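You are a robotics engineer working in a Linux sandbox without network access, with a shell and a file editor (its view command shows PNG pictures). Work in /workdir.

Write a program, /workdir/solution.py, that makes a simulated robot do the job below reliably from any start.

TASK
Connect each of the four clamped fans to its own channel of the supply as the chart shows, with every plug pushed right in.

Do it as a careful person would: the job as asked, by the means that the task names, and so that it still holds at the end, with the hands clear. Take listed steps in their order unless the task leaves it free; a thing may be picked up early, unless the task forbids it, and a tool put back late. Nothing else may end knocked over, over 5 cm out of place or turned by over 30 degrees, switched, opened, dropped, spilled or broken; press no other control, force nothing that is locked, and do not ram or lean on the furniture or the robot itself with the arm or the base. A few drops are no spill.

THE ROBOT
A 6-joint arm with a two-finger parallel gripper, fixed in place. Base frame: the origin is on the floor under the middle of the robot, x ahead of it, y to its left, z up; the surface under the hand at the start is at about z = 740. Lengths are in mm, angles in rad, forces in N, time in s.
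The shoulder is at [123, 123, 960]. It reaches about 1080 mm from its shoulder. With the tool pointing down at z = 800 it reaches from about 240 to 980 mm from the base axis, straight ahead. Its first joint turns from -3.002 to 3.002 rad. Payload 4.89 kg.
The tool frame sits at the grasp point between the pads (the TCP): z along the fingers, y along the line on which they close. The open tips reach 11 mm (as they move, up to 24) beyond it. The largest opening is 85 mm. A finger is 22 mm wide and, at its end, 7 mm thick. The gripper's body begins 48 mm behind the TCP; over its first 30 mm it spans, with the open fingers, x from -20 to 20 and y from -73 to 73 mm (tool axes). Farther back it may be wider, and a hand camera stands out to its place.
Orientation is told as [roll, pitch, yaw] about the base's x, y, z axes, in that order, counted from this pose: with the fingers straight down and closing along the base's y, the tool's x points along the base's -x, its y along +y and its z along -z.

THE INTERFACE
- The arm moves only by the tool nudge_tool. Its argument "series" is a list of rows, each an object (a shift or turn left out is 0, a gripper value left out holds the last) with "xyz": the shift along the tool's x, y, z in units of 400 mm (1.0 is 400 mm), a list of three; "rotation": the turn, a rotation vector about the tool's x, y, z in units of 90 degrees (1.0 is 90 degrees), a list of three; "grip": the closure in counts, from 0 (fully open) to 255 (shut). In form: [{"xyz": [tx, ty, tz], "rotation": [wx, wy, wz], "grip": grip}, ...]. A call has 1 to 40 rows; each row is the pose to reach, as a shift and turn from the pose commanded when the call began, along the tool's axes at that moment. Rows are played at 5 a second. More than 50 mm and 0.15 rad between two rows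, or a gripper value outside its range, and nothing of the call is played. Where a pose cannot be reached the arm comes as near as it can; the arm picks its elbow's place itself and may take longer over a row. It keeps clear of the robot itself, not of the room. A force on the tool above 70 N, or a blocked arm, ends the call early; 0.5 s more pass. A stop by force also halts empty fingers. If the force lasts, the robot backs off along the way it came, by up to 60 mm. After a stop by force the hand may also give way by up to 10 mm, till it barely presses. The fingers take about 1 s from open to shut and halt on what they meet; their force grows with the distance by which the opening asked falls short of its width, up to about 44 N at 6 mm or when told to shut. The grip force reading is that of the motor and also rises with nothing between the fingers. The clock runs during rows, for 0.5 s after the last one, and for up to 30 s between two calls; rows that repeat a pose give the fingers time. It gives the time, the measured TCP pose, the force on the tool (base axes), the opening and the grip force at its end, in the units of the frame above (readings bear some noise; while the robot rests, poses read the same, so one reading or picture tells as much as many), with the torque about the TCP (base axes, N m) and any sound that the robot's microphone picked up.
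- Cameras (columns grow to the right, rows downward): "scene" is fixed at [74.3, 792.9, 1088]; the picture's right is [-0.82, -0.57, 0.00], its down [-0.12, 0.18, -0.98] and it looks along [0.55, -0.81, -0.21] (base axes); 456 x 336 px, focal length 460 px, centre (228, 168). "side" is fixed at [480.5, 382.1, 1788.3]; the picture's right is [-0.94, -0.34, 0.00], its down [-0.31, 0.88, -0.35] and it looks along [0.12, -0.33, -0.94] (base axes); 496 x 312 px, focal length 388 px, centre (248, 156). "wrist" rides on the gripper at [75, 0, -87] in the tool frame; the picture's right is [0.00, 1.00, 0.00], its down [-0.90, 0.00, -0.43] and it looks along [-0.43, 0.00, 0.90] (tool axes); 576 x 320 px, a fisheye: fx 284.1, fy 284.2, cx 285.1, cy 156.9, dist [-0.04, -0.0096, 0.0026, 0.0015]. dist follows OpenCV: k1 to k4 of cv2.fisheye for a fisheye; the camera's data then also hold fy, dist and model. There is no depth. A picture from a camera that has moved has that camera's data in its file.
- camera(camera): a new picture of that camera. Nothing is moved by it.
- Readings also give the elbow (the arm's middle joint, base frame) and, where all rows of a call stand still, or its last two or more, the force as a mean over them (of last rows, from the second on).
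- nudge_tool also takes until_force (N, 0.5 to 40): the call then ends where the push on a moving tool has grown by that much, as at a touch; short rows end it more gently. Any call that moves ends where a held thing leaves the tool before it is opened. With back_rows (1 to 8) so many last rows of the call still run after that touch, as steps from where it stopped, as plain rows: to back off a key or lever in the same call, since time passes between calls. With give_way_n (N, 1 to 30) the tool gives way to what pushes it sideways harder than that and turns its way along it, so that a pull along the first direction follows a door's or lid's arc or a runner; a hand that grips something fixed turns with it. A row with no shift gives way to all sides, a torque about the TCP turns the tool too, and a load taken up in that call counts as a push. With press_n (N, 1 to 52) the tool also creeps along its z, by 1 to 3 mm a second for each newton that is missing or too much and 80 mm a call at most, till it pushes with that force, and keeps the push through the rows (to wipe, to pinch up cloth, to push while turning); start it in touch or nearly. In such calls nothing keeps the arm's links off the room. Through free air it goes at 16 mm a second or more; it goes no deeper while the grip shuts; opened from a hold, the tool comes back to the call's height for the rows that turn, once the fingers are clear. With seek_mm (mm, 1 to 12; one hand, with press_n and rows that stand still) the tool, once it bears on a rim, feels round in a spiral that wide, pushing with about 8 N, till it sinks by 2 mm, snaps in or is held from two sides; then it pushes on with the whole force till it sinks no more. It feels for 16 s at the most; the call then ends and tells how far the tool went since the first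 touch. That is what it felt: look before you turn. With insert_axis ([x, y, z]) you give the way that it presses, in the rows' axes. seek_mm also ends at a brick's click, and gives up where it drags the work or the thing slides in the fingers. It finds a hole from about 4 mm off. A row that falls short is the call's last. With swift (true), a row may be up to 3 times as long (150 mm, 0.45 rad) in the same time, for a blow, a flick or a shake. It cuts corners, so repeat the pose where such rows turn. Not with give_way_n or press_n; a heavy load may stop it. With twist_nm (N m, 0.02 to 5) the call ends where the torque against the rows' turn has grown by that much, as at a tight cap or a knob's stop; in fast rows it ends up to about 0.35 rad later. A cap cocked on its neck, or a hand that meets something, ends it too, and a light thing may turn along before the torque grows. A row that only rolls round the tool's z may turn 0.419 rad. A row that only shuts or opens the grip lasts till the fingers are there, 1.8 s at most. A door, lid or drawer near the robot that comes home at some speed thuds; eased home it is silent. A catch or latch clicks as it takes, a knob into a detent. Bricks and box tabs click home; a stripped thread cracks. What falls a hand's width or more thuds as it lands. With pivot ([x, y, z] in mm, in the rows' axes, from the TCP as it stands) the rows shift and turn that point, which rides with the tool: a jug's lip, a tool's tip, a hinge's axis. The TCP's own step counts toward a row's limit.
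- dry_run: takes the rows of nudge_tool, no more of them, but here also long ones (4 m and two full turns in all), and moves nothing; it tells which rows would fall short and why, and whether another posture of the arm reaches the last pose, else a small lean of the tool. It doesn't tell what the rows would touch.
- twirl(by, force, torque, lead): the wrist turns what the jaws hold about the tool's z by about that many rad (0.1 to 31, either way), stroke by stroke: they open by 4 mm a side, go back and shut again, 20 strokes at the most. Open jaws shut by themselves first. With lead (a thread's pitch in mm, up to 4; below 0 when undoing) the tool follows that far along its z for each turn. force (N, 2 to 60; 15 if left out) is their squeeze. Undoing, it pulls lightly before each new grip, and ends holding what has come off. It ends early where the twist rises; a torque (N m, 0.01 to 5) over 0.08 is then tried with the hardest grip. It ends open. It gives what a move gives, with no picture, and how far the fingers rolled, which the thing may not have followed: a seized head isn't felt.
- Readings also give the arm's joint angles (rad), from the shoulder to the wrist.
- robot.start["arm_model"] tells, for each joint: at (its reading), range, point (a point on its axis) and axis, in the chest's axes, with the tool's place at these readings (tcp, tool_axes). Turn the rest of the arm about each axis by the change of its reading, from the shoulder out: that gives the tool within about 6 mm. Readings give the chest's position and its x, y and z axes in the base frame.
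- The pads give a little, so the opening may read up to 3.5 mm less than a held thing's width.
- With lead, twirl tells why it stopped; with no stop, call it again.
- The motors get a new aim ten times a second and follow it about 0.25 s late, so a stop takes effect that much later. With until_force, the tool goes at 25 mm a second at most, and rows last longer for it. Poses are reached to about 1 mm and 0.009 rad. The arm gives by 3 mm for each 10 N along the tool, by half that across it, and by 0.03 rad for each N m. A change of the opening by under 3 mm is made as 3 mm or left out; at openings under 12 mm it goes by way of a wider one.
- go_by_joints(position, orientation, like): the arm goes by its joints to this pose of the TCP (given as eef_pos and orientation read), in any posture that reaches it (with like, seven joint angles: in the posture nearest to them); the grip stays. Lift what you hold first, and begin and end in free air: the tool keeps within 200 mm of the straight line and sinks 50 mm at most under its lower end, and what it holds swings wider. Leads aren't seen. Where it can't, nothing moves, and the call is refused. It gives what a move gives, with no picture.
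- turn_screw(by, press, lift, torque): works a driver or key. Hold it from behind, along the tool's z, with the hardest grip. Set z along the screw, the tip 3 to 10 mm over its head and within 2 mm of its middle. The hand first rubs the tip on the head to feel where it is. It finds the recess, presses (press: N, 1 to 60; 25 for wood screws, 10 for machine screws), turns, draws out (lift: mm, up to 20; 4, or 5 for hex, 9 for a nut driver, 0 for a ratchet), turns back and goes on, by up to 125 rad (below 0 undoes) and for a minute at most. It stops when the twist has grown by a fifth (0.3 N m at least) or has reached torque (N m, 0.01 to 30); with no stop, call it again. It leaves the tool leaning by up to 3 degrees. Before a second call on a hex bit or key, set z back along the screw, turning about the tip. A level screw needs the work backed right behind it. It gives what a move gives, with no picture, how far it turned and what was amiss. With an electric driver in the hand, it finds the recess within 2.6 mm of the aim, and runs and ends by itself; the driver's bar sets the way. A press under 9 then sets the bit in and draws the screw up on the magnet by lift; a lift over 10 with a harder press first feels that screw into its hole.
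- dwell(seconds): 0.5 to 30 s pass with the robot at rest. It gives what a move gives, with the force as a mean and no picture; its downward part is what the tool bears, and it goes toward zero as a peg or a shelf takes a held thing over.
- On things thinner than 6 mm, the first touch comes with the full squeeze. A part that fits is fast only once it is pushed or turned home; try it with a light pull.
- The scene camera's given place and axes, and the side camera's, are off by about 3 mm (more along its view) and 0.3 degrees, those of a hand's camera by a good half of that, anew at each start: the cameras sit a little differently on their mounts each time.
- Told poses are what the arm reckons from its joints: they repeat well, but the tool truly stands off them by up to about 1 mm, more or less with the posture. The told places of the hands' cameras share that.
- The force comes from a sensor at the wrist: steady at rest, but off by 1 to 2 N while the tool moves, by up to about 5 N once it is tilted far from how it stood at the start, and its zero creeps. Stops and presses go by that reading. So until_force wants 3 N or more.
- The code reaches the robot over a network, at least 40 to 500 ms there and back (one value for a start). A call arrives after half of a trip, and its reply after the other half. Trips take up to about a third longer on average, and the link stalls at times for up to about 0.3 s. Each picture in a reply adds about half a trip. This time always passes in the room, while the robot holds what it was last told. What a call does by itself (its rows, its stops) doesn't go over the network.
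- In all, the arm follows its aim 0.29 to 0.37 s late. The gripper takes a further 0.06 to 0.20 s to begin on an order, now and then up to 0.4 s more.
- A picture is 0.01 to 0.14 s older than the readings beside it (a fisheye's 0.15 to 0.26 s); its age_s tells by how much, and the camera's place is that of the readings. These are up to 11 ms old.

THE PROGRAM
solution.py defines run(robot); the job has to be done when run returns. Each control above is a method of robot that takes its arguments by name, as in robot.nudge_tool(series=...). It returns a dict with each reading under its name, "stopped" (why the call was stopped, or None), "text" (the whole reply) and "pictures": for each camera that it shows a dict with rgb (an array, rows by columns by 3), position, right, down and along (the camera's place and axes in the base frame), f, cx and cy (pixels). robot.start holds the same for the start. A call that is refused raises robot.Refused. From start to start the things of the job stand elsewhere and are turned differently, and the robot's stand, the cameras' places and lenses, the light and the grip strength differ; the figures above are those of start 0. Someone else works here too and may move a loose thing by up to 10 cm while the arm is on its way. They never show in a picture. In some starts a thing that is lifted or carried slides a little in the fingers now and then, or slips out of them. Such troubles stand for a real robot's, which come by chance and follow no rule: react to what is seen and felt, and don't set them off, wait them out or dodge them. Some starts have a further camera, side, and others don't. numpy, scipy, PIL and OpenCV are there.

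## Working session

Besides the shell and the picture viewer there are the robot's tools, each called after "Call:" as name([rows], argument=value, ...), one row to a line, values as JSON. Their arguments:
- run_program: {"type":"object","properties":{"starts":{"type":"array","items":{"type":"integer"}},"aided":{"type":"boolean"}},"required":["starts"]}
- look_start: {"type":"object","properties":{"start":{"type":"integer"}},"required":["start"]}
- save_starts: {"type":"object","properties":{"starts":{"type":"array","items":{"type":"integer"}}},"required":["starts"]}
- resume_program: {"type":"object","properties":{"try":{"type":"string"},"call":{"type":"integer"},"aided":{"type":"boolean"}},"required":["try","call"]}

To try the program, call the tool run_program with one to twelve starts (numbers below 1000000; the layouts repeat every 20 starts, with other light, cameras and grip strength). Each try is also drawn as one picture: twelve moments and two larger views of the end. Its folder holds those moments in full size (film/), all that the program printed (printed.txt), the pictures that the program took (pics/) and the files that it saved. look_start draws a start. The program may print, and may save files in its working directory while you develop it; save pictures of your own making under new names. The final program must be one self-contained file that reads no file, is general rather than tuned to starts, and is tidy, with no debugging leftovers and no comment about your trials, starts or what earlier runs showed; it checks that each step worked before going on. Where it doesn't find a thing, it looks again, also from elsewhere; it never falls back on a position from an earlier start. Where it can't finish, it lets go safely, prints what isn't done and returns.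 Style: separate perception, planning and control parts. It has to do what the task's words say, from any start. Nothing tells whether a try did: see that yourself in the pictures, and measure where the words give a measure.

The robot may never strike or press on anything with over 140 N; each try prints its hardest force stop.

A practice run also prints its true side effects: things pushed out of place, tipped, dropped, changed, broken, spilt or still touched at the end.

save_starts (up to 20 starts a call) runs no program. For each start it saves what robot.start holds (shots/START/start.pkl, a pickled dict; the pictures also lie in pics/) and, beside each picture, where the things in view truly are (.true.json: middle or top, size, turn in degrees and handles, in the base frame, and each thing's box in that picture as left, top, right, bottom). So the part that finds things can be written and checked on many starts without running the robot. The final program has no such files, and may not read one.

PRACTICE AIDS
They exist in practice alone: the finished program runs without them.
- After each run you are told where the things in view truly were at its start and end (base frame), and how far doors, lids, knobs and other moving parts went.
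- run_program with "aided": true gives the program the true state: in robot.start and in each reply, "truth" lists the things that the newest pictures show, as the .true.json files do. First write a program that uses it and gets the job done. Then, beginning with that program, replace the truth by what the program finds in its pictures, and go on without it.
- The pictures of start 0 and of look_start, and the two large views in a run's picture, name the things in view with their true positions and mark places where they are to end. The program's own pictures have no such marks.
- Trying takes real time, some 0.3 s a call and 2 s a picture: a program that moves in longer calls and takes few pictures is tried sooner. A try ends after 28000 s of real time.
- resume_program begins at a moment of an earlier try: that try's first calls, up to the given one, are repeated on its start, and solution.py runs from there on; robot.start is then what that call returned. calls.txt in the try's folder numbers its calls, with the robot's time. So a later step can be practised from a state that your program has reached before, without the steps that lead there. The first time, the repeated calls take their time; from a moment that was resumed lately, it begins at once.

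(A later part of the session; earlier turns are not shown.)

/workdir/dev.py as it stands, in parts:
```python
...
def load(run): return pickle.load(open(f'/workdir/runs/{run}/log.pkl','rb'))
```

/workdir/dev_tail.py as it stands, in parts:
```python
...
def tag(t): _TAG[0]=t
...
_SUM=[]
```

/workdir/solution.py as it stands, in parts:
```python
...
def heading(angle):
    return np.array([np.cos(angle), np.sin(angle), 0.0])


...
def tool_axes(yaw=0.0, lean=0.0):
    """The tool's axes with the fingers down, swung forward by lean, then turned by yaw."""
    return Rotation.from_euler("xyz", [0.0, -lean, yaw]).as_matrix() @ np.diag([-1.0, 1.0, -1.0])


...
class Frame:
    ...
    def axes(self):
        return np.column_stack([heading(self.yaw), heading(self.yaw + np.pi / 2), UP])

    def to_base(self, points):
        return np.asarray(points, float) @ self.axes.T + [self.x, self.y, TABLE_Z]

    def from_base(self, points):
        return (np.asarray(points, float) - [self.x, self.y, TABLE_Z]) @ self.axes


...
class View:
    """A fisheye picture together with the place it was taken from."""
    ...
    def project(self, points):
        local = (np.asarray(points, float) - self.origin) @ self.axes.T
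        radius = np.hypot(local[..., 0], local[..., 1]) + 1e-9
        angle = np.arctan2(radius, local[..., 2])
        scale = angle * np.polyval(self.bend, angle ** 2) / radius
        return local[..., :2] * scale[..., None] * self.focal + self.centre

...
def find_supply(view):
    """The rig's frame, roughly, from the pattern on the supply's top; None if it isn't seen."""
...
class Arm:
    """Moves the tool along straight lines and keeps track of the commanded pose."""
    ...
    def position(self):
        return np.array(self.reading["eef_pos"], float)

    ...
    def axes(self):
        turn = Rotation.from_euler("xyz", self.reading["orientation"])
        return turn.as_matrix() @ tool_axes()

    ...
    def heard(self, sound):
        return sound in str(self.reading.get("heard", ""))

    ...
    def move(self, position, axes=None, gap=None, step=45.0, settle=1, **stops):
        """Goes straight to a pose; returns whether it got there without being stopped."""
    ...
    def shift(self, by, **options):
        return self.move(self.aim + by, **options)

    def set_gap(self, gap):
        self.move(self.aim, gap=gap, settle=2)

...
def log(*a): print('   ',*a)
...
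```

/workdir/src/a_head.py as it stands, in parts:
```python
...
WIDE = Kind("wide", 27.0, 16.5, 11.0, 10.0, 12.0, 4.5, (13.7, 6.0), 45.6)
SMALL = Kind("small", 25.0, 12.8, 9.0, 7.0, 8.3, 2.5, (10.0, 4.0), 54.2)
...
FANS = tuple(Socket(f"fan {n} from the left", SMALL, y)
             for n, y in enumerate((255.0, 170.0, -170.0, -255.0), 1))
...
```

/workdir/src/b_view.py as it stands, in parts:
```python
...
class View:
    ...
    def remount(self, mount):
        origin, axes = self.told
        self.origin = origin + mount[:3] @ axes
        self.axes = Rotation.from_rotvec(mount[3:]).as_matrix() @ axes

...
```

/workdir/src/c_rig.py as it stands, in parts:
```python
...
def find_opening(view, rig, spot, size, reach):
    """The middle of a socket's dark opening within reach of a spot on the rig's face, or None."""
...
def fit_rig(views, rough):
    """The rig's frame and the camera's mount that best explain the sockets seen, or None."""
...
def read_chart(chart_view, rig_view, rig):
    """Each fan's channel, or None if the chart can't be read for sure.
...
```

```bash
cd /workdir && cat src/c_rig.py && cat dev_tail.py dev.py mont.py showlog.py e5.py
```

```text
# --------------------------------------------------------------------------------------
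# Perception: the supply, the sockets and the chart
# --------------------------------------------------------------------------------------

def supply_top_pattern(step):
    """The white top of the supply with its vents and numbers; rows run along the rig's x."""
    x, y = np.meshgrid(np.arange(0, SUPPLY_DEPTH, 0.5), np.arange(0, SUPPLY_WIDTH, 0.5)
                       - SUPPLY_WIDTH / 2, indexing="ij")
    vents = (x > 60) & (x < 117) & (abs(y) < 104) & (abs(y % 11.6 - 5.8) < 2.3)
    numbers = (x > 7) & (x < 33) & (abs(y) < 108) & (abs(y % 36 - 18) < 6)
    pattern = (1 - 0.9 * vents - 0.6 * numbers).astype(np.float32)
    return cv2.resize(cv2.GaussianBlur(pattern, (0, 0), 3), None, fx=0.5 / step, fy=0.5 / step,
                      interpolation=cv2.INTER_AREA)


def find_supply(view):
    """The rig's frame, roughly, from the pattern on the supply's top; None if it isn't seen."""
    step = 2.0
    pattern = supply_top_pattern(step)
    span = np.arange(-440, 440, step)
    middle = view.on_plane(view.centre, (TABLE_Z + SUPPLY_TOP) * UP, UP)
    dither = (np.indices((len(span), len(span))).sum(axis=0) % 2 * 4).astype(np.float32)
    best_score, best = 0.55, None
    for yaw in np.radians(np.arange(-40, 41, 2)):
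        points = lattice(middle, heading(yaw), span, heading(yaw + np.pi / 2), span)
        top = view.sample(view.grey, points)
        fine = top - cv2.GaussianBlur(top, (0, 0), 12) + dither
        _, score, _, (column, row) = cv2.minMaxLoc(
            cv2.matchTemplate(fine, pattern, cv2.TM_CCOEFF_NORMED))
        if score > best_score:
            corner = points[row, column] - step / 2 * (heading(yaw) + heading(yaw + np.pi / 2))
            front = corner + SUPPLY_WIDTH / 2 * heading(yaw + np.pi / 2)
            best_score, best = score, Frame(float(front[0]), float(front[1]), float(yaw))
    log("supply", best, best_score)
    return best


def find_opening(view, rig, spot, size, reach):
    """The middle of a socket's dark opening within reach of a spot on the rig's face, or None."""
    step, margin = 0.25, 2.5
    across, upward = (np.arange(-half, half + step / 2, step) for half in np.divide(size, 2) + margin)
    pattern = (np.clip(2 * (abs(upward) - size[1] / 2) + 0.5, 0, 1)[:, None]
               + np.clip(2 * (abs(across) - size[0] / 2) + 0.5, 0, 1)).clip(0, 1).astype(np.float32)
    pattern = cv2.GaussianBlur(pattern, (0, 0), 2, borderType=cv2.BORDER_REPLICATE)
    rows, columns = (np.arange(axis[0] - far, axis[-1] + far + step / 2, step)
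                     for axis, far in zip((upward, across), reach[::-1]))
    face = view.sample(view.grey, rig.to_base(lattice(spot, UP, rows, Y_AXIS, columns)))
    face = face + np.indices(face.shape).sum(axis=0) % 2
    match = cv2.matchTemplate(face.astype(np.float32), pattern, cv2.TM_CCOEFF_NORMED)
    _, score, _, (column, row) = cv2.minMaxLoc(match)
    if score < 0.72 or not (0 < row < match.shape[0] - 1 and 0 < column < match.shape[1] - 1):
        return None
    row, column = row + peak_offset(match[row - 1:row + 2, column]), \
        column + peak_offset(match[row, column - 1:column + 2])
    return rig.to_base(spot + [0, column * step - reach[0], row * step - reach[1]])


def peak_offset(values):
    """Where a parabola through three values has its top, counted from the middle one."""
    return float(0.5 * (values[0] - values[2]) / (values[0] - 2 * values[1] + values[2] - 1e-9))


def fit_rig(views, rough):
    """The rig's frame and the camera's mount that best explain the sockets seen, or None."""
    sightings = []
    for view, socket in itertools.product(views, CHANNELS + FANS):
        place = rough.to_base(socket.spot)
        sight = place - view.origin
        distance = np.linalg.norm(sight)
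        if sight @ heading(rough.yaw) > 0.4 * distance and distance < 330 \
                and 10 < view.project(place)[1] < FINGER_ROW:
            found = find_opening(view, rough, socket.spot, socket.kind.opening, (9, 9))
            if found is not None:
                sightings.append((view, socket, view.project(found)))
    if len({socket for _, socket, _ in sightings}) < 8:
        return None

    def unpack(values):
        return (Frame(rough.x + values[0], rough.y + values[1], rough.yaw + values[2] / 1000),
                values[3:] * [1, 1, 1, 0.001, 0.001, 0.001])

    def misses(values):
        rig, mount = unpack(values)
        for view in views:
            view.remount(mount)
        seen = [view.project(rig.to_base(socket.spot)) - pixel for view, socket, pixel in sightings]
        return np.append(np.ravel(seen) / 0.3, values[3:] / [1.5, 1.5, 2.5, 3, 3, 3])

    fit = optimize.least_squares(misses, np.zeros(9), loss="soft_l1")
    log("rig", len(sightings), fit.x, np.median(abs(fit.fun)))
    return unpack(fit.x) if np.median(abs(misses(fit.x))) < 3 else None


def glyph(ink):
    """The largest mark in a patch, cut out and brought to a standard size, or None."""
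    ink = ink - np.percentile(ink, 20)
    count, labels, stats, _ = cv2.connectedComponentsWithStats(np.uint8(ink > 0.5 * np.percentile(ink, 97)))
    if count < 2:
        return None
    left, top, width, height, _ = stats[1 + np.argmax(stats[1:, cv2.CC_STAT_AREA])]
    patch = cv2.getRectSubPix(ink.astype(np.float32), (int(0.75 * height) + 1, int(height)),
                              (left + width / 2 - 0.5, top + height / 2 - 0.5))
    patch = cv2.GaussianBlur(cv2.resize(patch, (24, 32), interpolation=cv2.INTER_AREA), (0, 0), 1)
    patch = patch - patch.mean()
    return patch / (np.linalg.norm(patch) + 1e-9)


def hue(colour, white):
    """A colour's direction round the colour circle, judged against a white beside it."""
    red, green, blue = colour / white
    tint = complex(red - (green + blue) / 2, (green - blue) * np.sqrt(3) / 2)
    return tint / (abs(tint) + 1e-9)


def median_colour(view, points):
    return np.median(view.sample(view.rgb, points).reshape(-1, 3), axis=0)


def read_chart(chart_view, rig_view, rig):
    """Each fan's channel, or None if the chart can't be read for sure.

    The chart's numbers are compared with those on the supply, its colours with the fans' straps.
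    """
    numbers = [glyph(-rig_view.sample(rig_view.grey, rig.to_base(lattice(
        [0, channel.y, 75], -UP, np.arange(-12, 14, 0.5), -Y_AXIS, np.arange(-13, 13, 0.5)))))
        for channel in CHANNELS]
    near = np.arange(-4.0, 5.0)
    white = median_colour(rig_view, rig.to_base(lattice([45, 0, SUPPLY_TOP], X_AXIS, near, Y_AXIS, 20 * near)))
    straps = [hue(median_colour(rig_view, rig.to_base(lattice(
        [STRAP_X, fan.y, STRAP_TOP], X_AXIS, near, Y_AXIS, 2 * near))), white) for fan in FANS]

    slope = np.array([np.sin(CHART_LEAN), 0, np.cos(CHART_LEAN)])
    points = rig.to_base(lattice(CHART_FOOT, slope, np.arange(200, -20, -1.0), Y_AXIS, np.arange(280, -280, -1.0)))
    sheet = chart_view.sample(chart_view.rgb, points)
    grey = sheet.mean(axis=2)
    dark = ndimage.binary_fill_holes(ndimage.binary_closing(grey < 0.6 * np.median(grey), iterations=3))
    _, _, stats, _ = cv2.connectedComponentsWithStats(np.uint8(ndimage.binary_opening(dark, iterations=4)))
    entries = []
    for left, top, width, height, area in stats[1:]:
        if 38 < width < 62 and 36 < height < 60 and area > 0.8 * width * height:
            rows, columns = np.indices(grey.shape)
            radius = np.hypot(rows - (top - 1.43 * height), columns - (left + width / 2)) / width
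            if (radius < 0.4).any():
                tint = hue(np.median(sheet[abs(radius - 0.28) < 0.07], axis=0),
                           np.median(sheet[abs(radius - 0.65) < 0.1], axis=0))
                entries.append((tint, glyph(grey[top + 3:top + height - 3, left + 5:left + width - 5])))
    if len(entries) != len(FANS) or any(g is None for g in numbers + [g for _, g in entries]):
        return None
    likeness = np.array([[np.sum(mark * number) for number in numbers] for _, mark in entries])
    unlike = np.array([[abs(strap - tint) for tint, _ in entries] for strap in straps])
    _, entry_of_fan = optimize.linear_sum_assignment(unlike)
    channels = likeness.argmax(axis=1)[entry_of_fan]
    log("chart", channels + 1, likeness.max(axis=1), np.sort(likeness)[:, -2], unlike[range(4), entry_of_fan], np.sort(unlike)[:, 1])
    if len(set(channels)) < len(FANS) or likeness.max(axis=1).min() < 0.6 \
            or unlike[range(len(FANS)), entry_of_fan].max() > 0.7:
        return None
    return {fan: CHANNELS[index] for fan, index in zip(FANS, channels)}


# ---- development wrapper ----
import pickle as _pickle, time as _time, traceback as _tb
np.set_printoptions(precision=2, suppress=True, linewidth=200)
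_LOG=[]; _TAG=['']
_F=open('trace.txt','w')
def _p(*a): print(*a,file=_F,flush=True)
def log(*a): _p('   ',*a)
def tag(t): _TAG[0]=t
class _Rec:
    def __init__(s,r):
        s._r=r; s.start=r.start; s.Refused=r.Refused; s.last=r.start; s.n=0
    def __getattr__(s,name):
        f=getattr(s._r,name)
        def call(**kw):
            l=f(**kw); s.n+=1
            if name=='camera':
                _LOG.append(dict(name=_TAG[0],n=s.n,pic=l['pictures'][kw['camera']],p=np.array(s.last['eef_pos']),o=s.last['orientation'],gap=s.last['finger_gap'],truth=l.get('truth')))
                tr=l.get('truth')
                _p(f'[{s.n}] pic {len(_LOG)-1} {_TAG[0]}')
            elif 'eef_pos' in l:
                s.last=l
                _p(f"[{s.n}] t={l['t']} {l['eef_pos']} {l['orientation']} F{l['force']} gap {l['finger_gap']} {l.get('heard','')} {(l['stopped'] or '')[:70]}")
            return l
        return call
_run=run
def run(robot):
    t=_time.time()
    try: _run(_Rec(robot))
    finally:
        _pickle.dump(_LOG,open('log.pkl','wb')); print('real',round(_time.time()-t),'cpu',round(_time.process_time()))
        for l in _SUM: print(l)
_SUM=[]
import pickle,time,glob,sys
log=print
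def tag(t): pass
for f in sorted(glob.glob('/workdir/src/*.py')): exec(compile(open(f).read(),f,'exec'))
from mont import mont
np.set_printoptions(precision=2,suppress=True,linewidth=200)
def load(run): return pickle.load(open(f'/workdir/runs/{run}/log.pkl','rb'))
import cv2, numpy as np, sys, os
def mont(files, cols, scale, out, labels=None):
    ims=[]
    for i,f in enumerate(files):
        im=cv2.imread(f) if isinstance(f,str) else f
        if im is None: im=np.zeros((100,100,3),np.uint8)
        im=cv2.resize(im,None,fx=scale,fy=scale,interpolation=cv2.INTER_CUBIC)
        if labels: cv2.putText(im,str(labels[i]),(5,18),0,0.6,(0,255,255),2)
        ims.append(im)
    h=max(i.shape[0] for i in ims); w=max(i.shape[1] for i in ims)
    rows=(len(ims)+cols-1)//cols
    M=np.zeros((rows*h,cols*w,3),np.uint8)
    for k,im in enumerate(ims):
        r,c=divmod(k,cols); M[r*h:r*h+im.shape[0],c*w:c*w+im.shape[1]]=im
    cv2.imwrite(out,M)
if __name__=='__main__':
    mont(sys.argv[4:],int(sys.argv[2]),float(sys.argv[3]),sys.argv[1],[os.path.basename(f)[:-4] for f in sys.argv[4:]])
import pickle,sys,cv2
from mont import *
L=pickle.load(open(sys.argv[1]+'/log.pkl','rb'))
idx=[int(a) for a in sys.argv[5:]] or range(len(L))
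mont([L[i]['pic']['rgb'][...,::-1].copy() for i in idx],int(sys.argv[3]),float(sys.argv[4]),sys.argv[2],[f"{i} {L[i]['name']}" for i in idx])
def run(robot):
    arm=Arm(robot)
    arm.move([720,0,1100],tool_axes(0,0.35)); tag('over'); rig=find_supply(arm.look())
    arm.move(rig.to_base([-40,0,260]),tool_axes(rig.yaw,0.9)); tag('chart'); arm.look()
    arm.move(rig.to_base([-50,0,150]),tool_axes(rig.yaw,0.6)); tag('sockets'); arm.look()
    for y in (212,-212):
        arm.move(rig.to_base([-50,y,130]),tool_axes(rig.yaw,0.6)); tag('fans'); arm.look()
    for y in (-160,160):
        arm.move(rig.to_base([-255,y,343]),tool_axes(rig.yaw,0)); tag('survey'); tr=arm.robot.camera(camera='wrist')['truth']
    pl=[t for t in tr if 'plug' in t['name']]
    for t in pl[2:5]:
        a=np.radians(t['yaw']+90)
        arm.move(np.array(t['centre'])+[0,0,115]+25*heading(a),tool_axes(a,0),gap=30); tag('hover'); arm.look()
```

```bash
cd /workdir && python showlog.py runs/006_start3 v/a.png 2 1.6 5 6 7 8 && cat shots/3/*wrist*.true.json 2>/dev/null | head -50; ls shots/3 shots/3/pics; python - <<'E'
import pickle
L=pickle.load(open('runs/006_start3/log.pkl','rb'))
for t in L[6]['truth']: print(t)
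E
```

```text
shots/3:
pics
start.pkl

shots/3/pics:
000_scene.json
000_scene.png
000_scene.true.json
000_side.json
000_side.png
000_side.true.json
000_wrist.json
000_wrist.png
000_wrist.true.json
{'name': 'charging lead', 'centre': [594.0, 244.0, 744.0], 'corners': [[696.0, 223.0, 746.0], [682.0, 306.0, 744.0], [519.0, 257.0, 742.0], [537.0, 200.0, 745.0]], 'top_z': 746.0}
{'name': 'wide plug', 'centre': [717.0, 227.0, 746.0], 'size': [17.0, 11.0, 47.0], 'yaw': -78.0, 'tilt': 89, 'foot_top_z': [740.0, 751.0]}
{'name': 'small plug', 'centre': [701.0, 310.0, 744.0], 'size': [13.0, 9.0, 42.0], 'yaw': -78.0, 'tilt': 90, 'foot_top_z': [740.0, 749.0]}
{'name': 'charging lead', 'centre': [611.0, 180.0, 742.0], 'corners': [[717.0, 179.0, 744.0], [557.0, 234.0, 742.0], [539.0, 181.0, 742.0], [683.0, 103.0, 745.0]], 'top_z': 745.0}
{'name': 'wide plug', 'centre': [703.0, 95.0, 745.0], 'size': [17.0, 11.0, 47.0], 'yaw': -112.0, 'tilt': 90, 'foot_top_z': [740.0, 751.0]}
{'name': 'small plug', 'centre': [735.0, 172.0, 744.0], 'size': [13.0, 9.0, 42.0], 'yaw': -110.0, 'tilt': 90, 'foot_top_z': [740.0, 749.0]}
{'name': 'charging lead', 'centre': [622.0, -69.0, 742.0], 'corners': [[728.0, -75.0, 744.0], [698.0, 3.0, 745.0], [547.0, -64.0, 742.0], [577.0, -123.0, 742.0]], 'top_z': 745.0}
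{'name': 'wide plug', 'centre': [718.0, 11.0, 745.0], 'size': [17.0, 11.0, 47.0], 'yaw': -70.0, 'tilt': 90, 'foot_top_z': [740.0, 751.0]}
{'name': 'small plug', 'centre': [746.0, -69.0, 744.0], 'size': [13.0, 9.0, 42.0], 'yaw': -70.0, 'tilt': 90, 'foot_top_z': [740.0, 749.0]}
{'name': 'charging lead', 'centre': [620.0, -242.0, 742.0], 'corners': [[726.0, -229.0, 744.0], [682.0, -157.0, 745.0], [546.0, -251.0, 742.0], [586.0, -304.0, 742.0]], 'top_z': 745.0}
{'name': 'wide plug', 'centre': [701.0, -146.0, 745.0], 'size': [17.0, 11.0, 47.0], 'yaw': -60.0, 'tilt': 90, 'foot_top_z': [740.0, 751.0]}
{'name': 'small plug', 'centre': [743.0, -219.0, 744.0], 'size': [13.0, 9.0, 42.0], 'yaw': -60.0, 'tilt': 90, 'foot_top_z': [740.0, 749.0]}
```

View /workdir/v/a.png

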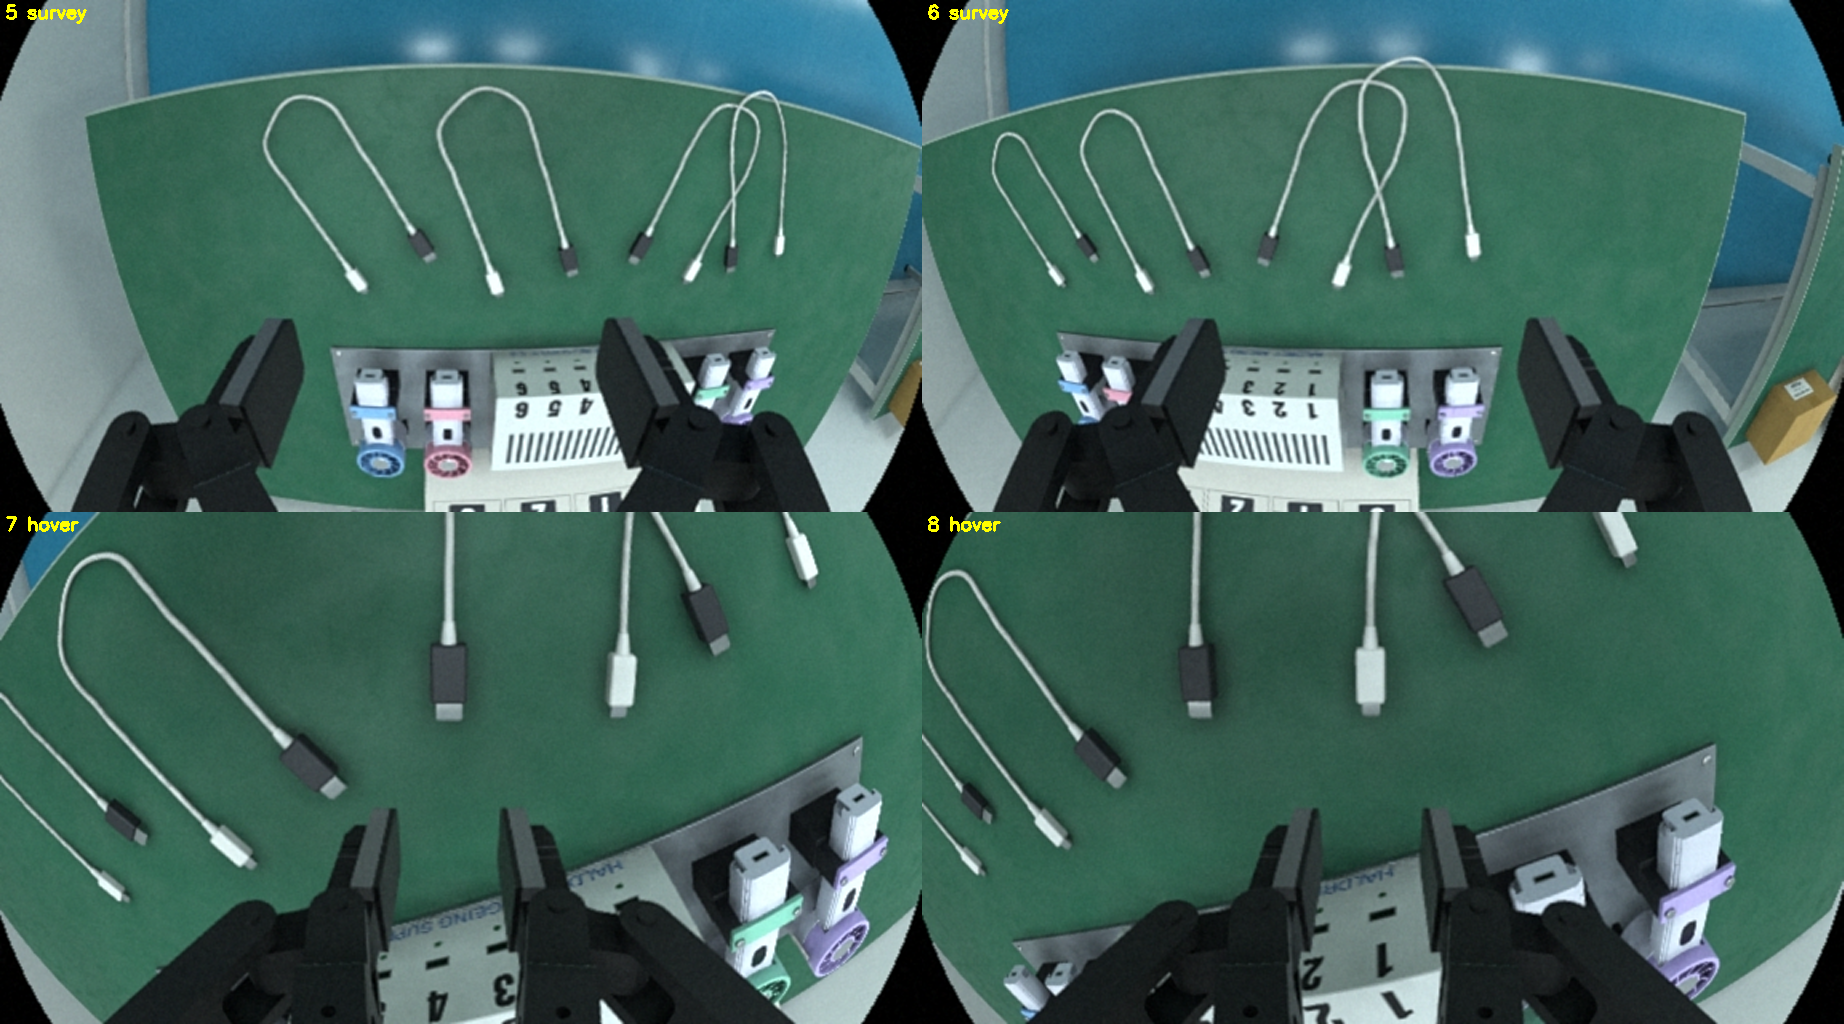

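```bash
cd /workdir && cat crop.py; python - <<'E'
import pickle
L=pickle.load(open('runs/003_start0/log.pkl','rb'))
print([(i,l['name']) for i,l in enumerate(L)])
E
python crop.py runs/003_start0 v/a.png 2 3 5 6 19 20 22 23; cat e3.py | head -70
```

```text
import pickle,sys,cv2
from mont import *
L=pickle.load(open(sys.argv[1]+'/log.pkl','rb'))
idx=[int(a) for a in sys.argv[3:]]
mont([np.clip(255*(L[i]['pic']['rgb'][140:320,235:335,::-1]/255.)**0.6,0,255).astype(np.uint8) for i in idx],5,3.8,sys.argv[2],[f"{i} {L[i]['name']}" for i in idx])
[(0, 'above'), (1, 'low'), (2, 'held'), (3, 'up'), (4, 'pre30'), (5, 'pre15'), (6, 'pre4'), (7, 'pre4'), (8, 'in0'), (9, 'in3'), (10, 'in6'), (11, 'in9'), (12, 'in'), (13, 'open'), (14, 'after'), (15, 'after'), (16, 'after'), (17, 'above'), (18, 'low'), (19, 'held'), (20, 'up'), (21, 'pre30'), (22, 'pre15'), (23, 'pre4'), (24, 'pre4'), (25, 'in0'), (26, 'in3'), (27, 'in'), (28, 'open'), (29, 'after'), (30, 'after'), (31, 'after')]
def run(robot):
    np.set_printoptions(precision=2,suppress=True,linewidth=200)
    class S: pass
    S.p=np.array(robot.start['eef_pos']); S.R=rot(robot.start['orientation'])
    def go(p,R=None,hold=1,n=None,grip=160,**kw):
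        R=S.R if R is None else R
        d=S.R.T@(np.array(p,float)-S.p); w=Rot.from_matrix(S.R.T@R).as_rotvec()
        n=n or int(max(1,np.ceil(np.linalg.norm(d)/45),np.ceil(np.linalg.norm(w)/0.13)))
        rows=[dict(xyz=list(d*k/n/400),rotation=list(w*k/n/(np.pi/2)),grip=grip) for k in range(1,n+1)]
        rows+=[rows[-1]]*hold
        l=robot.nudge_tool(series=rows,**kw); S.p=np.array(p,float); S.R=R
        Rm=rot(l['orientation'])
        print(S.p,'err',np.array(l['eef_pos'])-S.p,'rot',1000*Rot.from_matrix(Rm@R.T).as_rotvec(),l['joint angles'],l['t'])
        return l
    P=np.array([690,100,830.])
    go(P,rot([0,0,0]))
    print('hold'); go(P,hold=5); go(P,hold=5)
    for ax in (1,2,0):
        e=np.eye(3)[ax]
        print('axis',ax)
        for k in [1,2,3,4,5,6,5,4,3,2,1,0]:
            go(P+0.3*k*e)
    print('approach')
    for dy,dz in [(0,0),(0.3,0),(0.6,0),(0.6,0.4),(0,0),(-0.5,-0.5)]:
        go(P+[-10,dy,dz]); go(P+[0,dy,dz],n=5)
    print('long')
    for k in range(10): go(P+[2*k,0,0])
```

View /workdir/v/a.png

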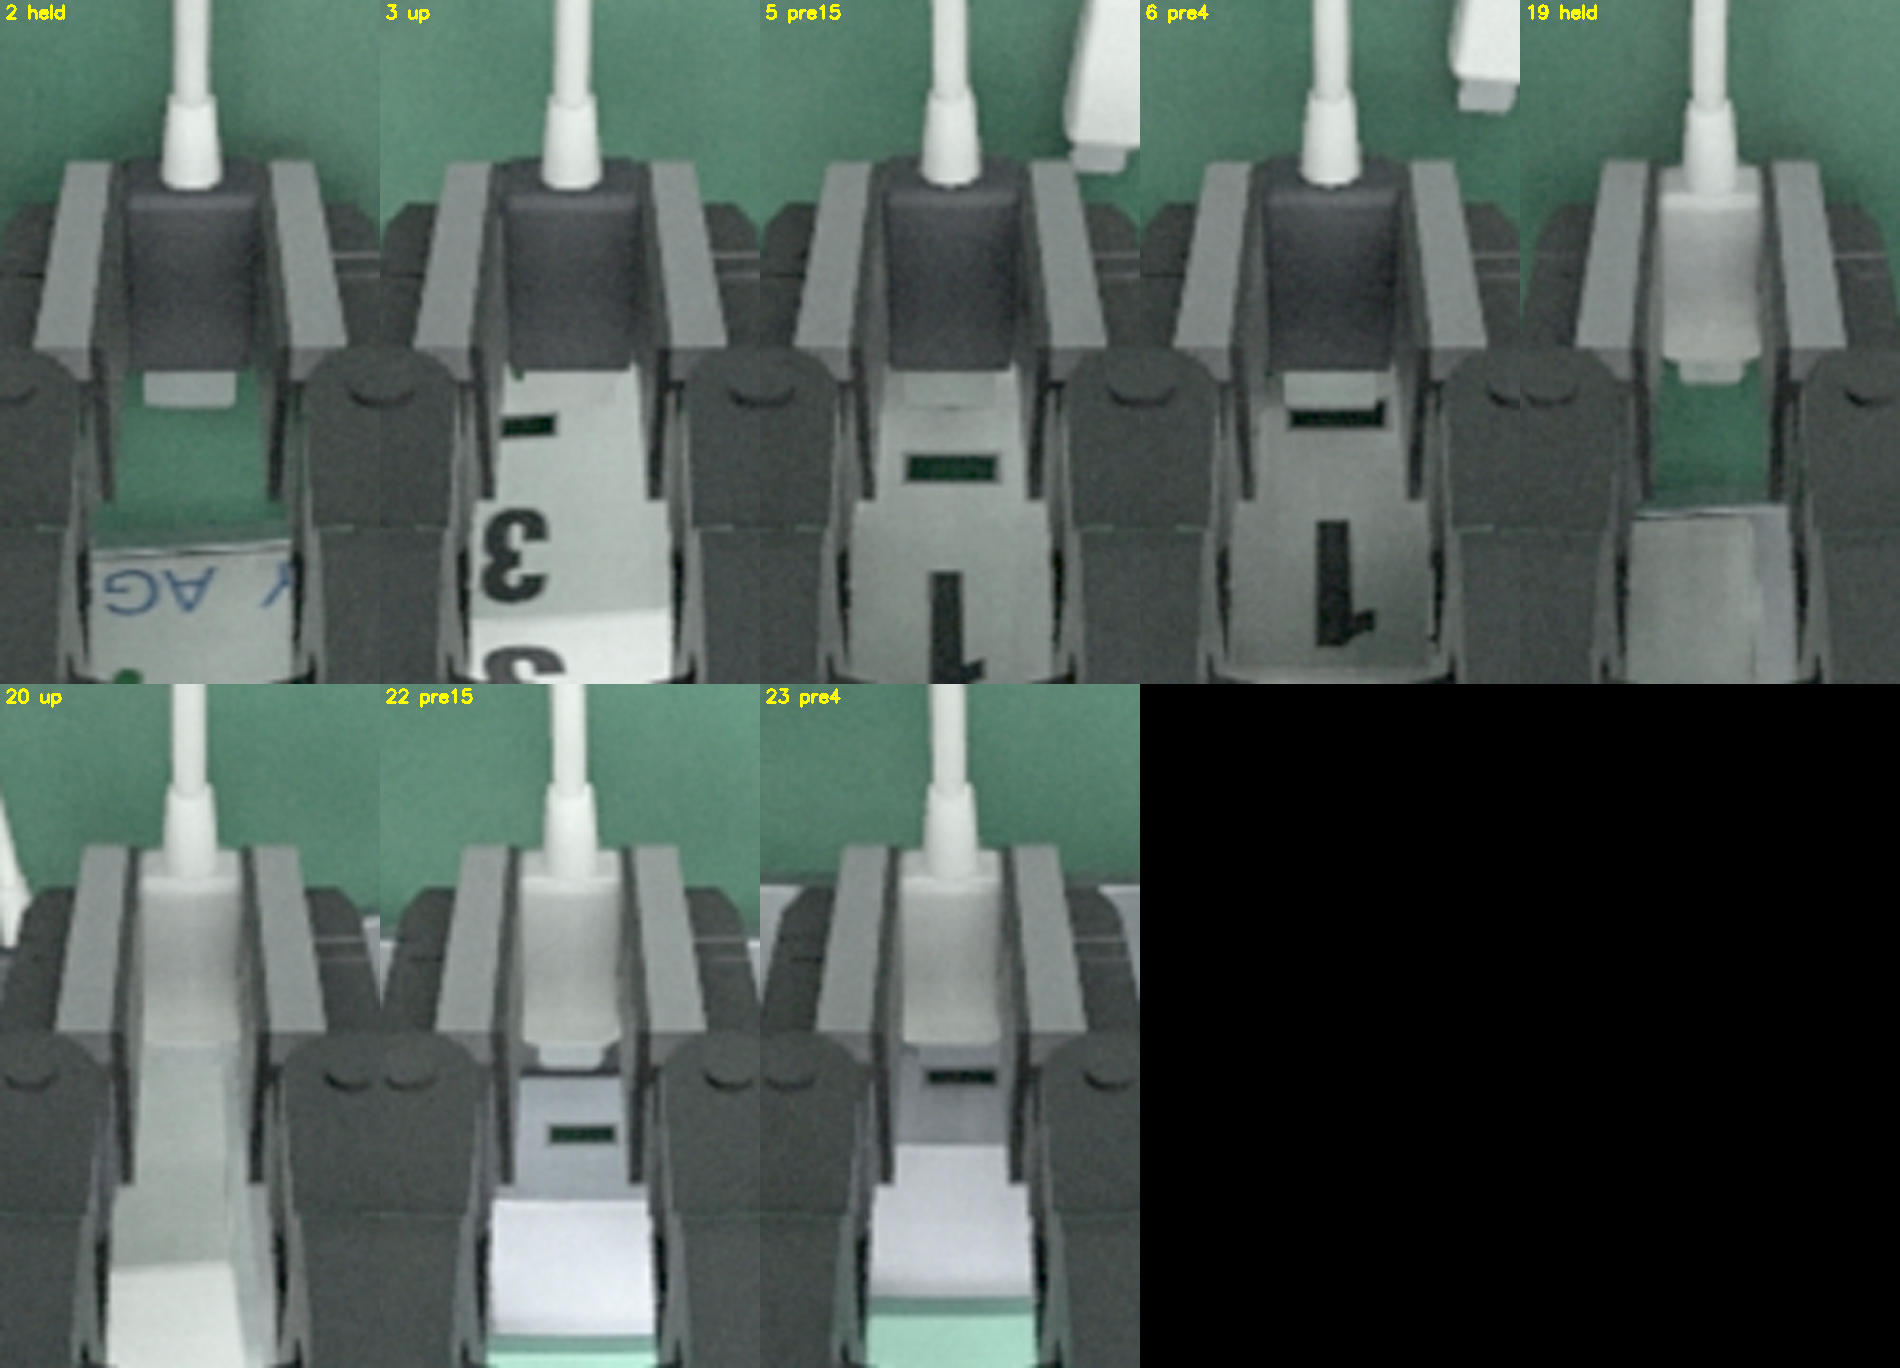

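```bash
cd /workdir && cat > e6.py <<'E'
def run(robot):
    arm=Arm(robot); M=[np.zeros(6)]
    def look(t):
        tag(t); r=robot.camera(camera='wrist'); return View(r['pictures']['wrist'],M[0]), r['truth']
    arm.move([720,0,1100],tool_axes(0,0.35)); rig=find_supply(look('over')[0])
    arm.move(rig.to_base([-40,0,260]),tool_axes(rig.yaw,0.9)); cv=look('chart')[0]
    arm.move(rig.to_base([-50,0,150]),tool_axes(rig.yaw,0.6)); vs=[look('sockets')[0]]
    for y in (212,-212):
        arm.move(rig.to_base([-50,y,130]),tool_axes(rig.yaw,0.6)); vs.append(look('fans')[0])
    for y,a in ((-100,0.4),(100,-0.4)):
        arm.move(rig.to_base([-10,y,160]),tool_axes(rig.yaw+a,0.3)); vs.append(look('extra')[0])
    rig,M[0]=fit_rig(vs,rig); cv.remount(M[0]); chart=read_chart(cv,vs[0],rig)
    def survey():
        for y in (-160,160):
            arm.move(rig.to_base([-255,y,343]),tool_axes(rig.yaw,0),gap=85); v,tr=look('survey')
        return [t for t in tr if 'plug' in t['name']]
    res=[]
    for lead in (1,2,0,3):
      for kind,socket in ((WIDE,chart[FANS[lead]]),(SMALL,FANS[lead])):
        pl=survey()
        if len(pl)!=8: _SUM.append(f'only {len(pl)} plugs'); return
        t=pl[2*lead+(kind is SMALL)]
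        a=np.radians(t['yaw']+90); c=np.array(t['centre'])
        arm.move(c+[0,0,115]+25*heading(a),tool_axes(a,0),gap=30); v,tr=look('hover')
        t=min([u for u in tr if u['name']==t['name']],key=lambda u:np.linalg.norm(u['centre']-c))
        log(t, 'moved',np.array(t['centre'])-c)
        if np.linalg.norm(t['centre']-c)>3: res.append('moved')
        a=np.radians(t['yaw']+90); c=np.array(t['centre'])+heading(a)*(-2.5+(1.5 if kind is SMALL else 0))
        arm.move([c[0],c[1],840],tool_axes(a,0))
        arm.move([c[0],c[1],779],step=25); look('low')
        arm.move([c[0],c[1],758],step=3,until_force=4); z=arm.position[2]
        arm.move([c[0],c[1],z+1.8]); arm.set_gap(0); gz=arm.position[2]; g=arm.gap; look('held')
        arm.shift([0,0,65],step=25); look('up')
        arm.move(rig.to_base([-115,socket.y,gz-740+65]),tool_axes(rig.yaw,0),step=25); look('stage')
        zi=gz-740+(40.2 if kind is WIDE else 49.6); xc=-27 if kind is WIDE else -23.7
        arm.move(rig.to_base([xc-13,socket.y,zi]),step=20,settle=2); v,tr=look('pre')
        f=find_opening(v,rig,socket.spot,kind.opening,(5,6))
        # lateral offset of the opening from the picture's midline
        if f is not None:
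            px=v.project(f); log('opening',rig.from_base(f)-socket.spot,px,'tool',arm.axes.T@(f-arm.position))
        ok=arm.move(rig.to_base([xc+18,socket.y,zi]),step=1,until_force=25); sn=arm.heard('snap'); x=rig.from_base(arm.position)[0]; look('in')
        arm.move(arm.position-0.3*heading(rig.yaw)); arm.set_gap(28); arm.shift([0,0,70],step=25)
        res.append(f'{kind.name[0]}{lead} z{z-740:.1f} g{g:.1f} {"SNAP" if sn else "miss"} x{x:.1f}')
    survey(); _SUM.append(' | '.join(res))
E
cat src/*.py e6.py dev_tail.py > solution.py
```

```text
(no output)
```

Call:
run_program(starts=[0,1,2,3,4,5], aided=true)

```text
start 0: the program ran to its end; ended at 320 s after 210 calls; force stops 0; side effects: none; picture: runs/007_start0/film.png
truly, at the start (base frame, mm): charging lead middle [562.0, 312.0, 742.0]; wide plug middle [686.0, 295.0, 745.0], turned -78.0 degrees; small plug middle [669.0, 377.0, 744.0], turned -78.0 degrees; charging lead middle [571.0, 137.0, 742.0]; wide plug middle [683.0, 82.0, 745.0], turned -96.0 degrees; small plug middle [692.0, 166.0, 744.0], turned -96.0 degrees; charging lead middle [551.0, -41.0, 742.0]; wide plug middle [650.0, 36.0, 745.0], turned -72.0 degrees; small plug middle [676.0, -44.0, 744.0], turned -72.0 degrees; charging lead middle [471.0, -151.0, 742.0]; wide plug middle [584.0, -97.0, 745.0], turned -84.0 degrees; small plug middle [592.0, -180.0, 744.0], turned -84.0 degrees
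truly, at the end (base frame, mm): charging lead middle [623.0, 187.0, 770.0]; wide plug middle [725.0, 68.0, 786.0], turned -90.0 degrees; small plug middle [725.0, 305.0, 794.0], turned -90.0 degrees; charging lead middle [611.0, 170.0, 763.0]; wide plug middle [723.0, 138.0, 785.0], turned -85.0 degrees; small plug middle [725.0, 220.0, 794.0], turned -90.0 degrees; charging lead middle [623.0, -8.0, 763.0]; wide plug middle [725.0, 104.0, 786.0], turned -90.0 degrees; small plug middle [725.0, -120.0, 794.0], turned -90.0 degrees; charging lead middle [607.0, -113.0, 756.0]; wide plug middle [706.0, -7.0, 745.0], turned -82.0 degrees; small plug middle [725.0, -205.0, 794.0], turned -90.0 degrees
real 276 cpu 4
w1 z23.9 g16.7 SNAP x-17.1 | s1 z24.4 g13.3 SNAP x-16.6 | w2 z24.1 g17.1 SNAP x-14.8 | s2 z24.2 g13.3 SNAP x-13.7 | w0 z24.0 g16.7 SNAP x-15.0 | s0 z24.3 g13.3 SNAP x-16.0 | w3 z23.8 g17.1 miss x-22.4 | s3 z24.0 g13.3 SNAP x-15.5

start 1: the program ran to its end; ended at 318 s after 210 calls; force stops 0; side effects: none; picture: runs/007_start1/film.png
truly, at the start (base frame, mm): charging lead middle [526.0, 260.0, 742.0]; wide plug middle [624.0, 183.0, 745.0], turned -109.0 degrees; small plug middle [650.0, 262.0, 744.0], turned -109.0 degrees; charging lead middle [474.0, 94.0, 742.0]; wide plug middle [561.0, 5.0, 745.0], turned -116.0 degrees; small plug middle [598.0, 80.0, 744.0], turned -116.0 degrees; charging lead middle [503.0, -151.0, 742.0]; wide plug middle [601.0, -73.0, 745.0], turned -71.0 degrees; small plug middle [628.0, -153.0, 744.0], turned -71.0 degrees; charging lead middle [446.0, -290.0, 742.0]; wide plug middle [551.0, -222.0, 745.0], turned -77.0 degrees; small plug middle [569.0, -304.0, 744.0], turned -77.0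 degrees
truly, at the end (base frame, mm): charging lead middle [571.0, 91.0, 757.0]; wide plug middle [675.0, -32.0, 786.0], turned -90.0 degrees; small plug middle [653.0, 253.0, 744.0], turned -46.0 degrees; charging lead middle [562.0, 74.0, 764.0]; wide plug middle [675.0, 40.0, 786.0], turned -90.0 degrees; small plug middle [675.0, 120.0, 794.0], turned -90.0 degrees; charging lead middle [573.0, -108.0, 764.0]; wide plug middle [675.0, 4.0, 786.0], turned -90.0 degrees; small plug middle [675.0, -220.0, 795.0], turned -90.0 degrees; charging lead middle [569.0, -204.0, 765.0]; wide plug middle [675.0, -104.0, 786.0], turned -90.0 degrees; small plug middle [675.0, -305.0, 794.0], turned -90.0 degrees
real 254 cpu 4
w1 z23.4 g16.8 SNAP x-16.4 | s1 z23.9 g12.8 SNAP x-16.4 | w2 z23.6 g17.2 SNAP x-15.6 | s2 z23.7 g12.8 SNAP x-13.6 | w0 z23.6 g16.8 SNAP x-17.3 | s0 z28.8 g0.0 miss x-10.4 | w3 z23.7 g16.8 SNAP x-15.7 | s3 z23.7 g13.2 SNAP x-15.4

start 2: the program ran to its end; ended at 296 s after 210 calls; force stops 0; side effects: none; picture: runs/007_start2/film.png
truly, at the start (base frame, mm): charging lead middle [522.0, 176.0, 742.0]; wide plug middle [645.0, 178.0, 745.0], turned -73.0 degrees; small plug middle [619.0, 258.0, 744.0], turned -73.0 degrees; charging lead middle [440.0, 150.0, 743.0]; wide plug middle [565.0, 127.0, 745.0], turned -82.0 degrees; small plug middle [547.0, 209.0, 745.0], turned -81.0 degrees; charging lead middle [490.0, 6.0, 742.0]; wide plug middle [597.0, 70.0, 745.0], turned -79.0 degrees; small plug middle [613.0, -13.0, 744.0], turned -79.0 degrees; charging lead middle [507.0, -177.0, 742.0]; wide plug middle [621.0, -128.0, 745.0], turned -87.0 degrees; small plug middle [626.0, -211.0, 744.0], turned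 -87.0 degrees
truly, at the end (base frame, mm): charging lead middle [557.0, 243.0, 759.0]; wide plug middle [643.0, 124.0, 748.0], turned -87.0 degrees; small plug middle [675.0, 355.0, 795.0], turned -90.0 degrees; charging lead middle [558.0, 209.0, 750.0]; wide plug middle [667.0, 116.0, 753.0], turned -109.0 degrees; small plug middle [673.0, 269.0, 746.0], turned -85.0 degrees; charging lead middle [572.0, 38.0, 760.0]; wide plug middle [673.0, 151.0, 784.0], turned -82.0 degrees; small plug middle [675.0, -70.0, 794.0], turned -90.0 degrees; charging lead middle [569.0, -54.0, 765.0]; wide plug middle [675.0, 46.0, 786.0], turned -90.0 degrees; small plug middle [675.0, -155.0, 794.0], turned -90.0 degrees
real 275 cpu 4
w1 z26.8 g16.8 SNAP x-15.7 | s1 z26.6 g12.9 miss x-22.7 | w2 z23.6 g16.8 SNAP x-15.1 | s2 z23.5 g13.2 SNAP x-13.5 | w0 z29.6 g16.8 miss x-44.0 | s0 z26.7 g13.2 SNAP x-12.7 | w3 z23.8 g16.8 SNAP x-17.9 | s3 z23.7 g12.9 SNAP x-14.2

start 3: the program ran to its end; ended at 380 s after 210 calls; force stops 0; side effects: none; picture: runs/007_start3/film.png
truly, at the start (base frame, mm): charging lead middle [594.0, 244.0, 744.0]; wide plug middle [717.0, 227.0, 746.0], turned -78.0 degrees; small plug middle [701.0, 310.0, 744.0], turned -78.0 degrees; charging lead middle [611.0, 180.0, 742.0]; wide plug middle [703.0, 95.0, 745.0], turned -112.0 degrees; small plug middle [735.0, 172.0, 744.0], turned -110.0 degrees; charging lead middle [622.0, -69.0, 742.0]; wide plug middle [718.0, 11.0, 745.0], turned -70.0 degrees; small plug middle [746.0, -69.0, 744.0], turned -70.0 degrees; charging lead middle [620.0, -242.0, 742.0]; wide plug middle [701.0, -146.0, 745.0], turned -60.0 degrees; small plug middle [743.0, -219.0, 744.0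], turned -60.0 degrees
truly, at the end (base frame, mm): charging lead middle [725.0, 185.0, 765.0]; wide plug middle [825.0, 68.0, 785.0], turned -90.0 degrees; small plug middle [825.0, 305.0, 794.0], turned -90.0 degrees; charging lead middle [729.0, 126.0, 783.0]; wide plug middle [825.0, 140.0, 786.0], turned -90.0 degrees; small plug middle [824.0, 213.0, 795.0], turned -68.0 degrees; charging lead middle [723.0, -8.0, 764.0]; wide plug middle [825.0, 104.0, 786.0], turned -90.0 degrees; small plug middle [825.0, -120.0, 794.0], turned -90.0 degrees; charging lead middle [719.0, -104.0, 765.0]; wide plug middle [825.0, -4.0, 785.0], turned -90.0 degrees; small plug middle [825.0, -205.0, 794.0], turned -90.0 degrees
real 318 cpu 4
w1 z22.8 g16.9 SNAP x-15.0 | s1 z22.5 g12.7 SNAP x-13.0 | w2 z22.6 g16.9 SNAP x-14.4 | s2 z22.4 g12.7 SNAP x-13.9 | w0 z22.7 g16.9 SNAP x-14.7 | s0 z22.4 g12.7 SNAP x-12.9 | w3 z22.4 g16.9 SNAP x-15.3 | s3 z22.6 g13.3 SNAP x-15.3

start 4: the program ran to its end; ended at 322 s after 210 calls; force stops 0; side effects: none; picture: runs/007_start4/film.png
truly, at the start (base frame, mm): charging lead middle [456.0, 167.0, 742.0]; wide plug middle [555.0, 91.0, 745.0], turned -107.0 degrees; small plug middle [580.0, 171.0, 744.0], turned -107.0 degrees; charging lead middle [564.0, 9.0, 743.0]; wide plug middle [658.0, -73.0, 745.0], turned -107.0 degrees; small plug middle [689.0, 5.0, 744.0], turned -110.0 degrees; charging lead middle [543.0, -75.0, 742.0]; wide plug middle [661.0, -33.0, 745.0], turned -90.0 degrees; small plug middle [660.0, -117.0, 744.0], turned -90.0 degrees; charging lead middle [562.0, -227.0, 742.0]; wide plug middle [687.0, -231.0, 745.0], turned -112.0 degrees; small plug middle [656.0, -309.0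, 744.0], turned -112.0 degrees
truly, at the end (base frame, mm): charging lead middle [619.0, 125.0, 761.0]; wide plug middle [713.0, 19.0, 746.0], turned -85.0 degrees; small plug middle [725.0, 255.0, 794.0], turned -90.0 degrees; charging lead middle [636.0, 100.0, 767.0]; wide plug middle [725.0, 90.0, 786.0], turned -90.0 degrees; small plug middle [725.0, 170.0, 794.0], turned -90.0 degrees; charging lead middle [623.0, -54.0, 762.0]; wide plug middle [725.0, 54.0, 785.0], turned -90.0 degrees; small plug middle [725.0, -170.0, 794.0], turned -90.0 degrees; charging lead middle [619.0, -154.0, 766.0]; wide plug middle [725.0, -54.0, 786.0], turned -90.0 degrees; small plug middle [725.0, -255.0, 795.0], turned -90.0 degrees
real 275 cpu 4
w1 z23.3 g16.7 SNAP x-15.5 | s1 z23.4 g13.3 SNAP x-14.1 | w2 z23.5 g16.7 SNAP x-14.1 | s2 z23.5 g13.3 SNAP x-13.7 | w0 z23.6 g16.7 miss x-25.9 | s0 z23.4 g12.9 SNAP x-13.0 | w3 z23.6 g16.7 SNAP x-14.5 | s3 z23.4 g12.9 SNAP x-13.0

start 5: the program ran to its end; ended at 355 s after 210 calls; force stops 0; side effects: none; picture: runs/007_start5/film.png
truly, at the start (base frame, mm): charging lead middle [655.0, 208.0, 742.0]; wide plug middle [780.0, 210.0, 745.0], turned -69.0 degrees; small plug middle [750.0, 289.0, 744.0], turned -69.0 degrees; charging lead middle [623.0, 102.0, 742.0]; wide plug middle [744.0, 71.0, 745.0], turned -85.0 degrees; small plug middle [736.0, 154.0, 744.0], turned -85.0 degrees; charging lead middle [637.0, -65.0, 742.0]; wide plug middle [756.0, -27.0, 745.0], turned -92.0 degrees; small plug middle [753.0, -111.0, 744.0], turned -92.0 degrees; charging lead middle [567.0, -67.0, 743.0]; wide plug middle [691.0, -83.0, 745.0], turned -117.0 degrees; small plug middle [652.0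, -158.0, 744.0], turned -117.0 degrees
truly, at the end (base frame, mm): charging lead middle [724.0, 135.0, 766.0]; wide plug middle [825.0, 18.0, 786.0], turned -90.0 degrees; small plug middle [825.0, 255.0, 794.0], turned -90.0 degrees; charging lead middle [708.0, 123.0, 751.0]; wide plug middle [825.0, 90.0, 785.0], turned -90.0 degrees; small plug middle [822.0, 170.0, 746.0], turned -88.0 degrees; charging lead middle [723.0, -57.0, 764.0]; wide plug middle [825.0, 54.0, 786.0], turned -90.0 degrees; small plug middle [825.0, -170.0, 794.0], turned -90.0 degrees; charging lead middle [715.0, -148.0, 752.0]; wide plug middle [825.0, -54.0, 786.0], turned -90.0 degrees; small plug middle [824.0, -254.0, 746.0], turned -107.0 degrees
real 289 cpu 4
w1 z23.8 g16.6 SNAP x-17.2 | s1 z23.8 g13.1 miss x-23.4 | w2 z23.9 g17.3 SNAP x-15.7 | s2 z23.8 g12.8 SNAP x-15.5 | w0 z24.0 g16.6 SNAP x-17.7 | s0 z23.8 g12.8 SNAP x-14.9 | w3 z26.8 g16.6 SNAP x-15.3 | s3 z23.8 g12.8 miss x-21.2
```

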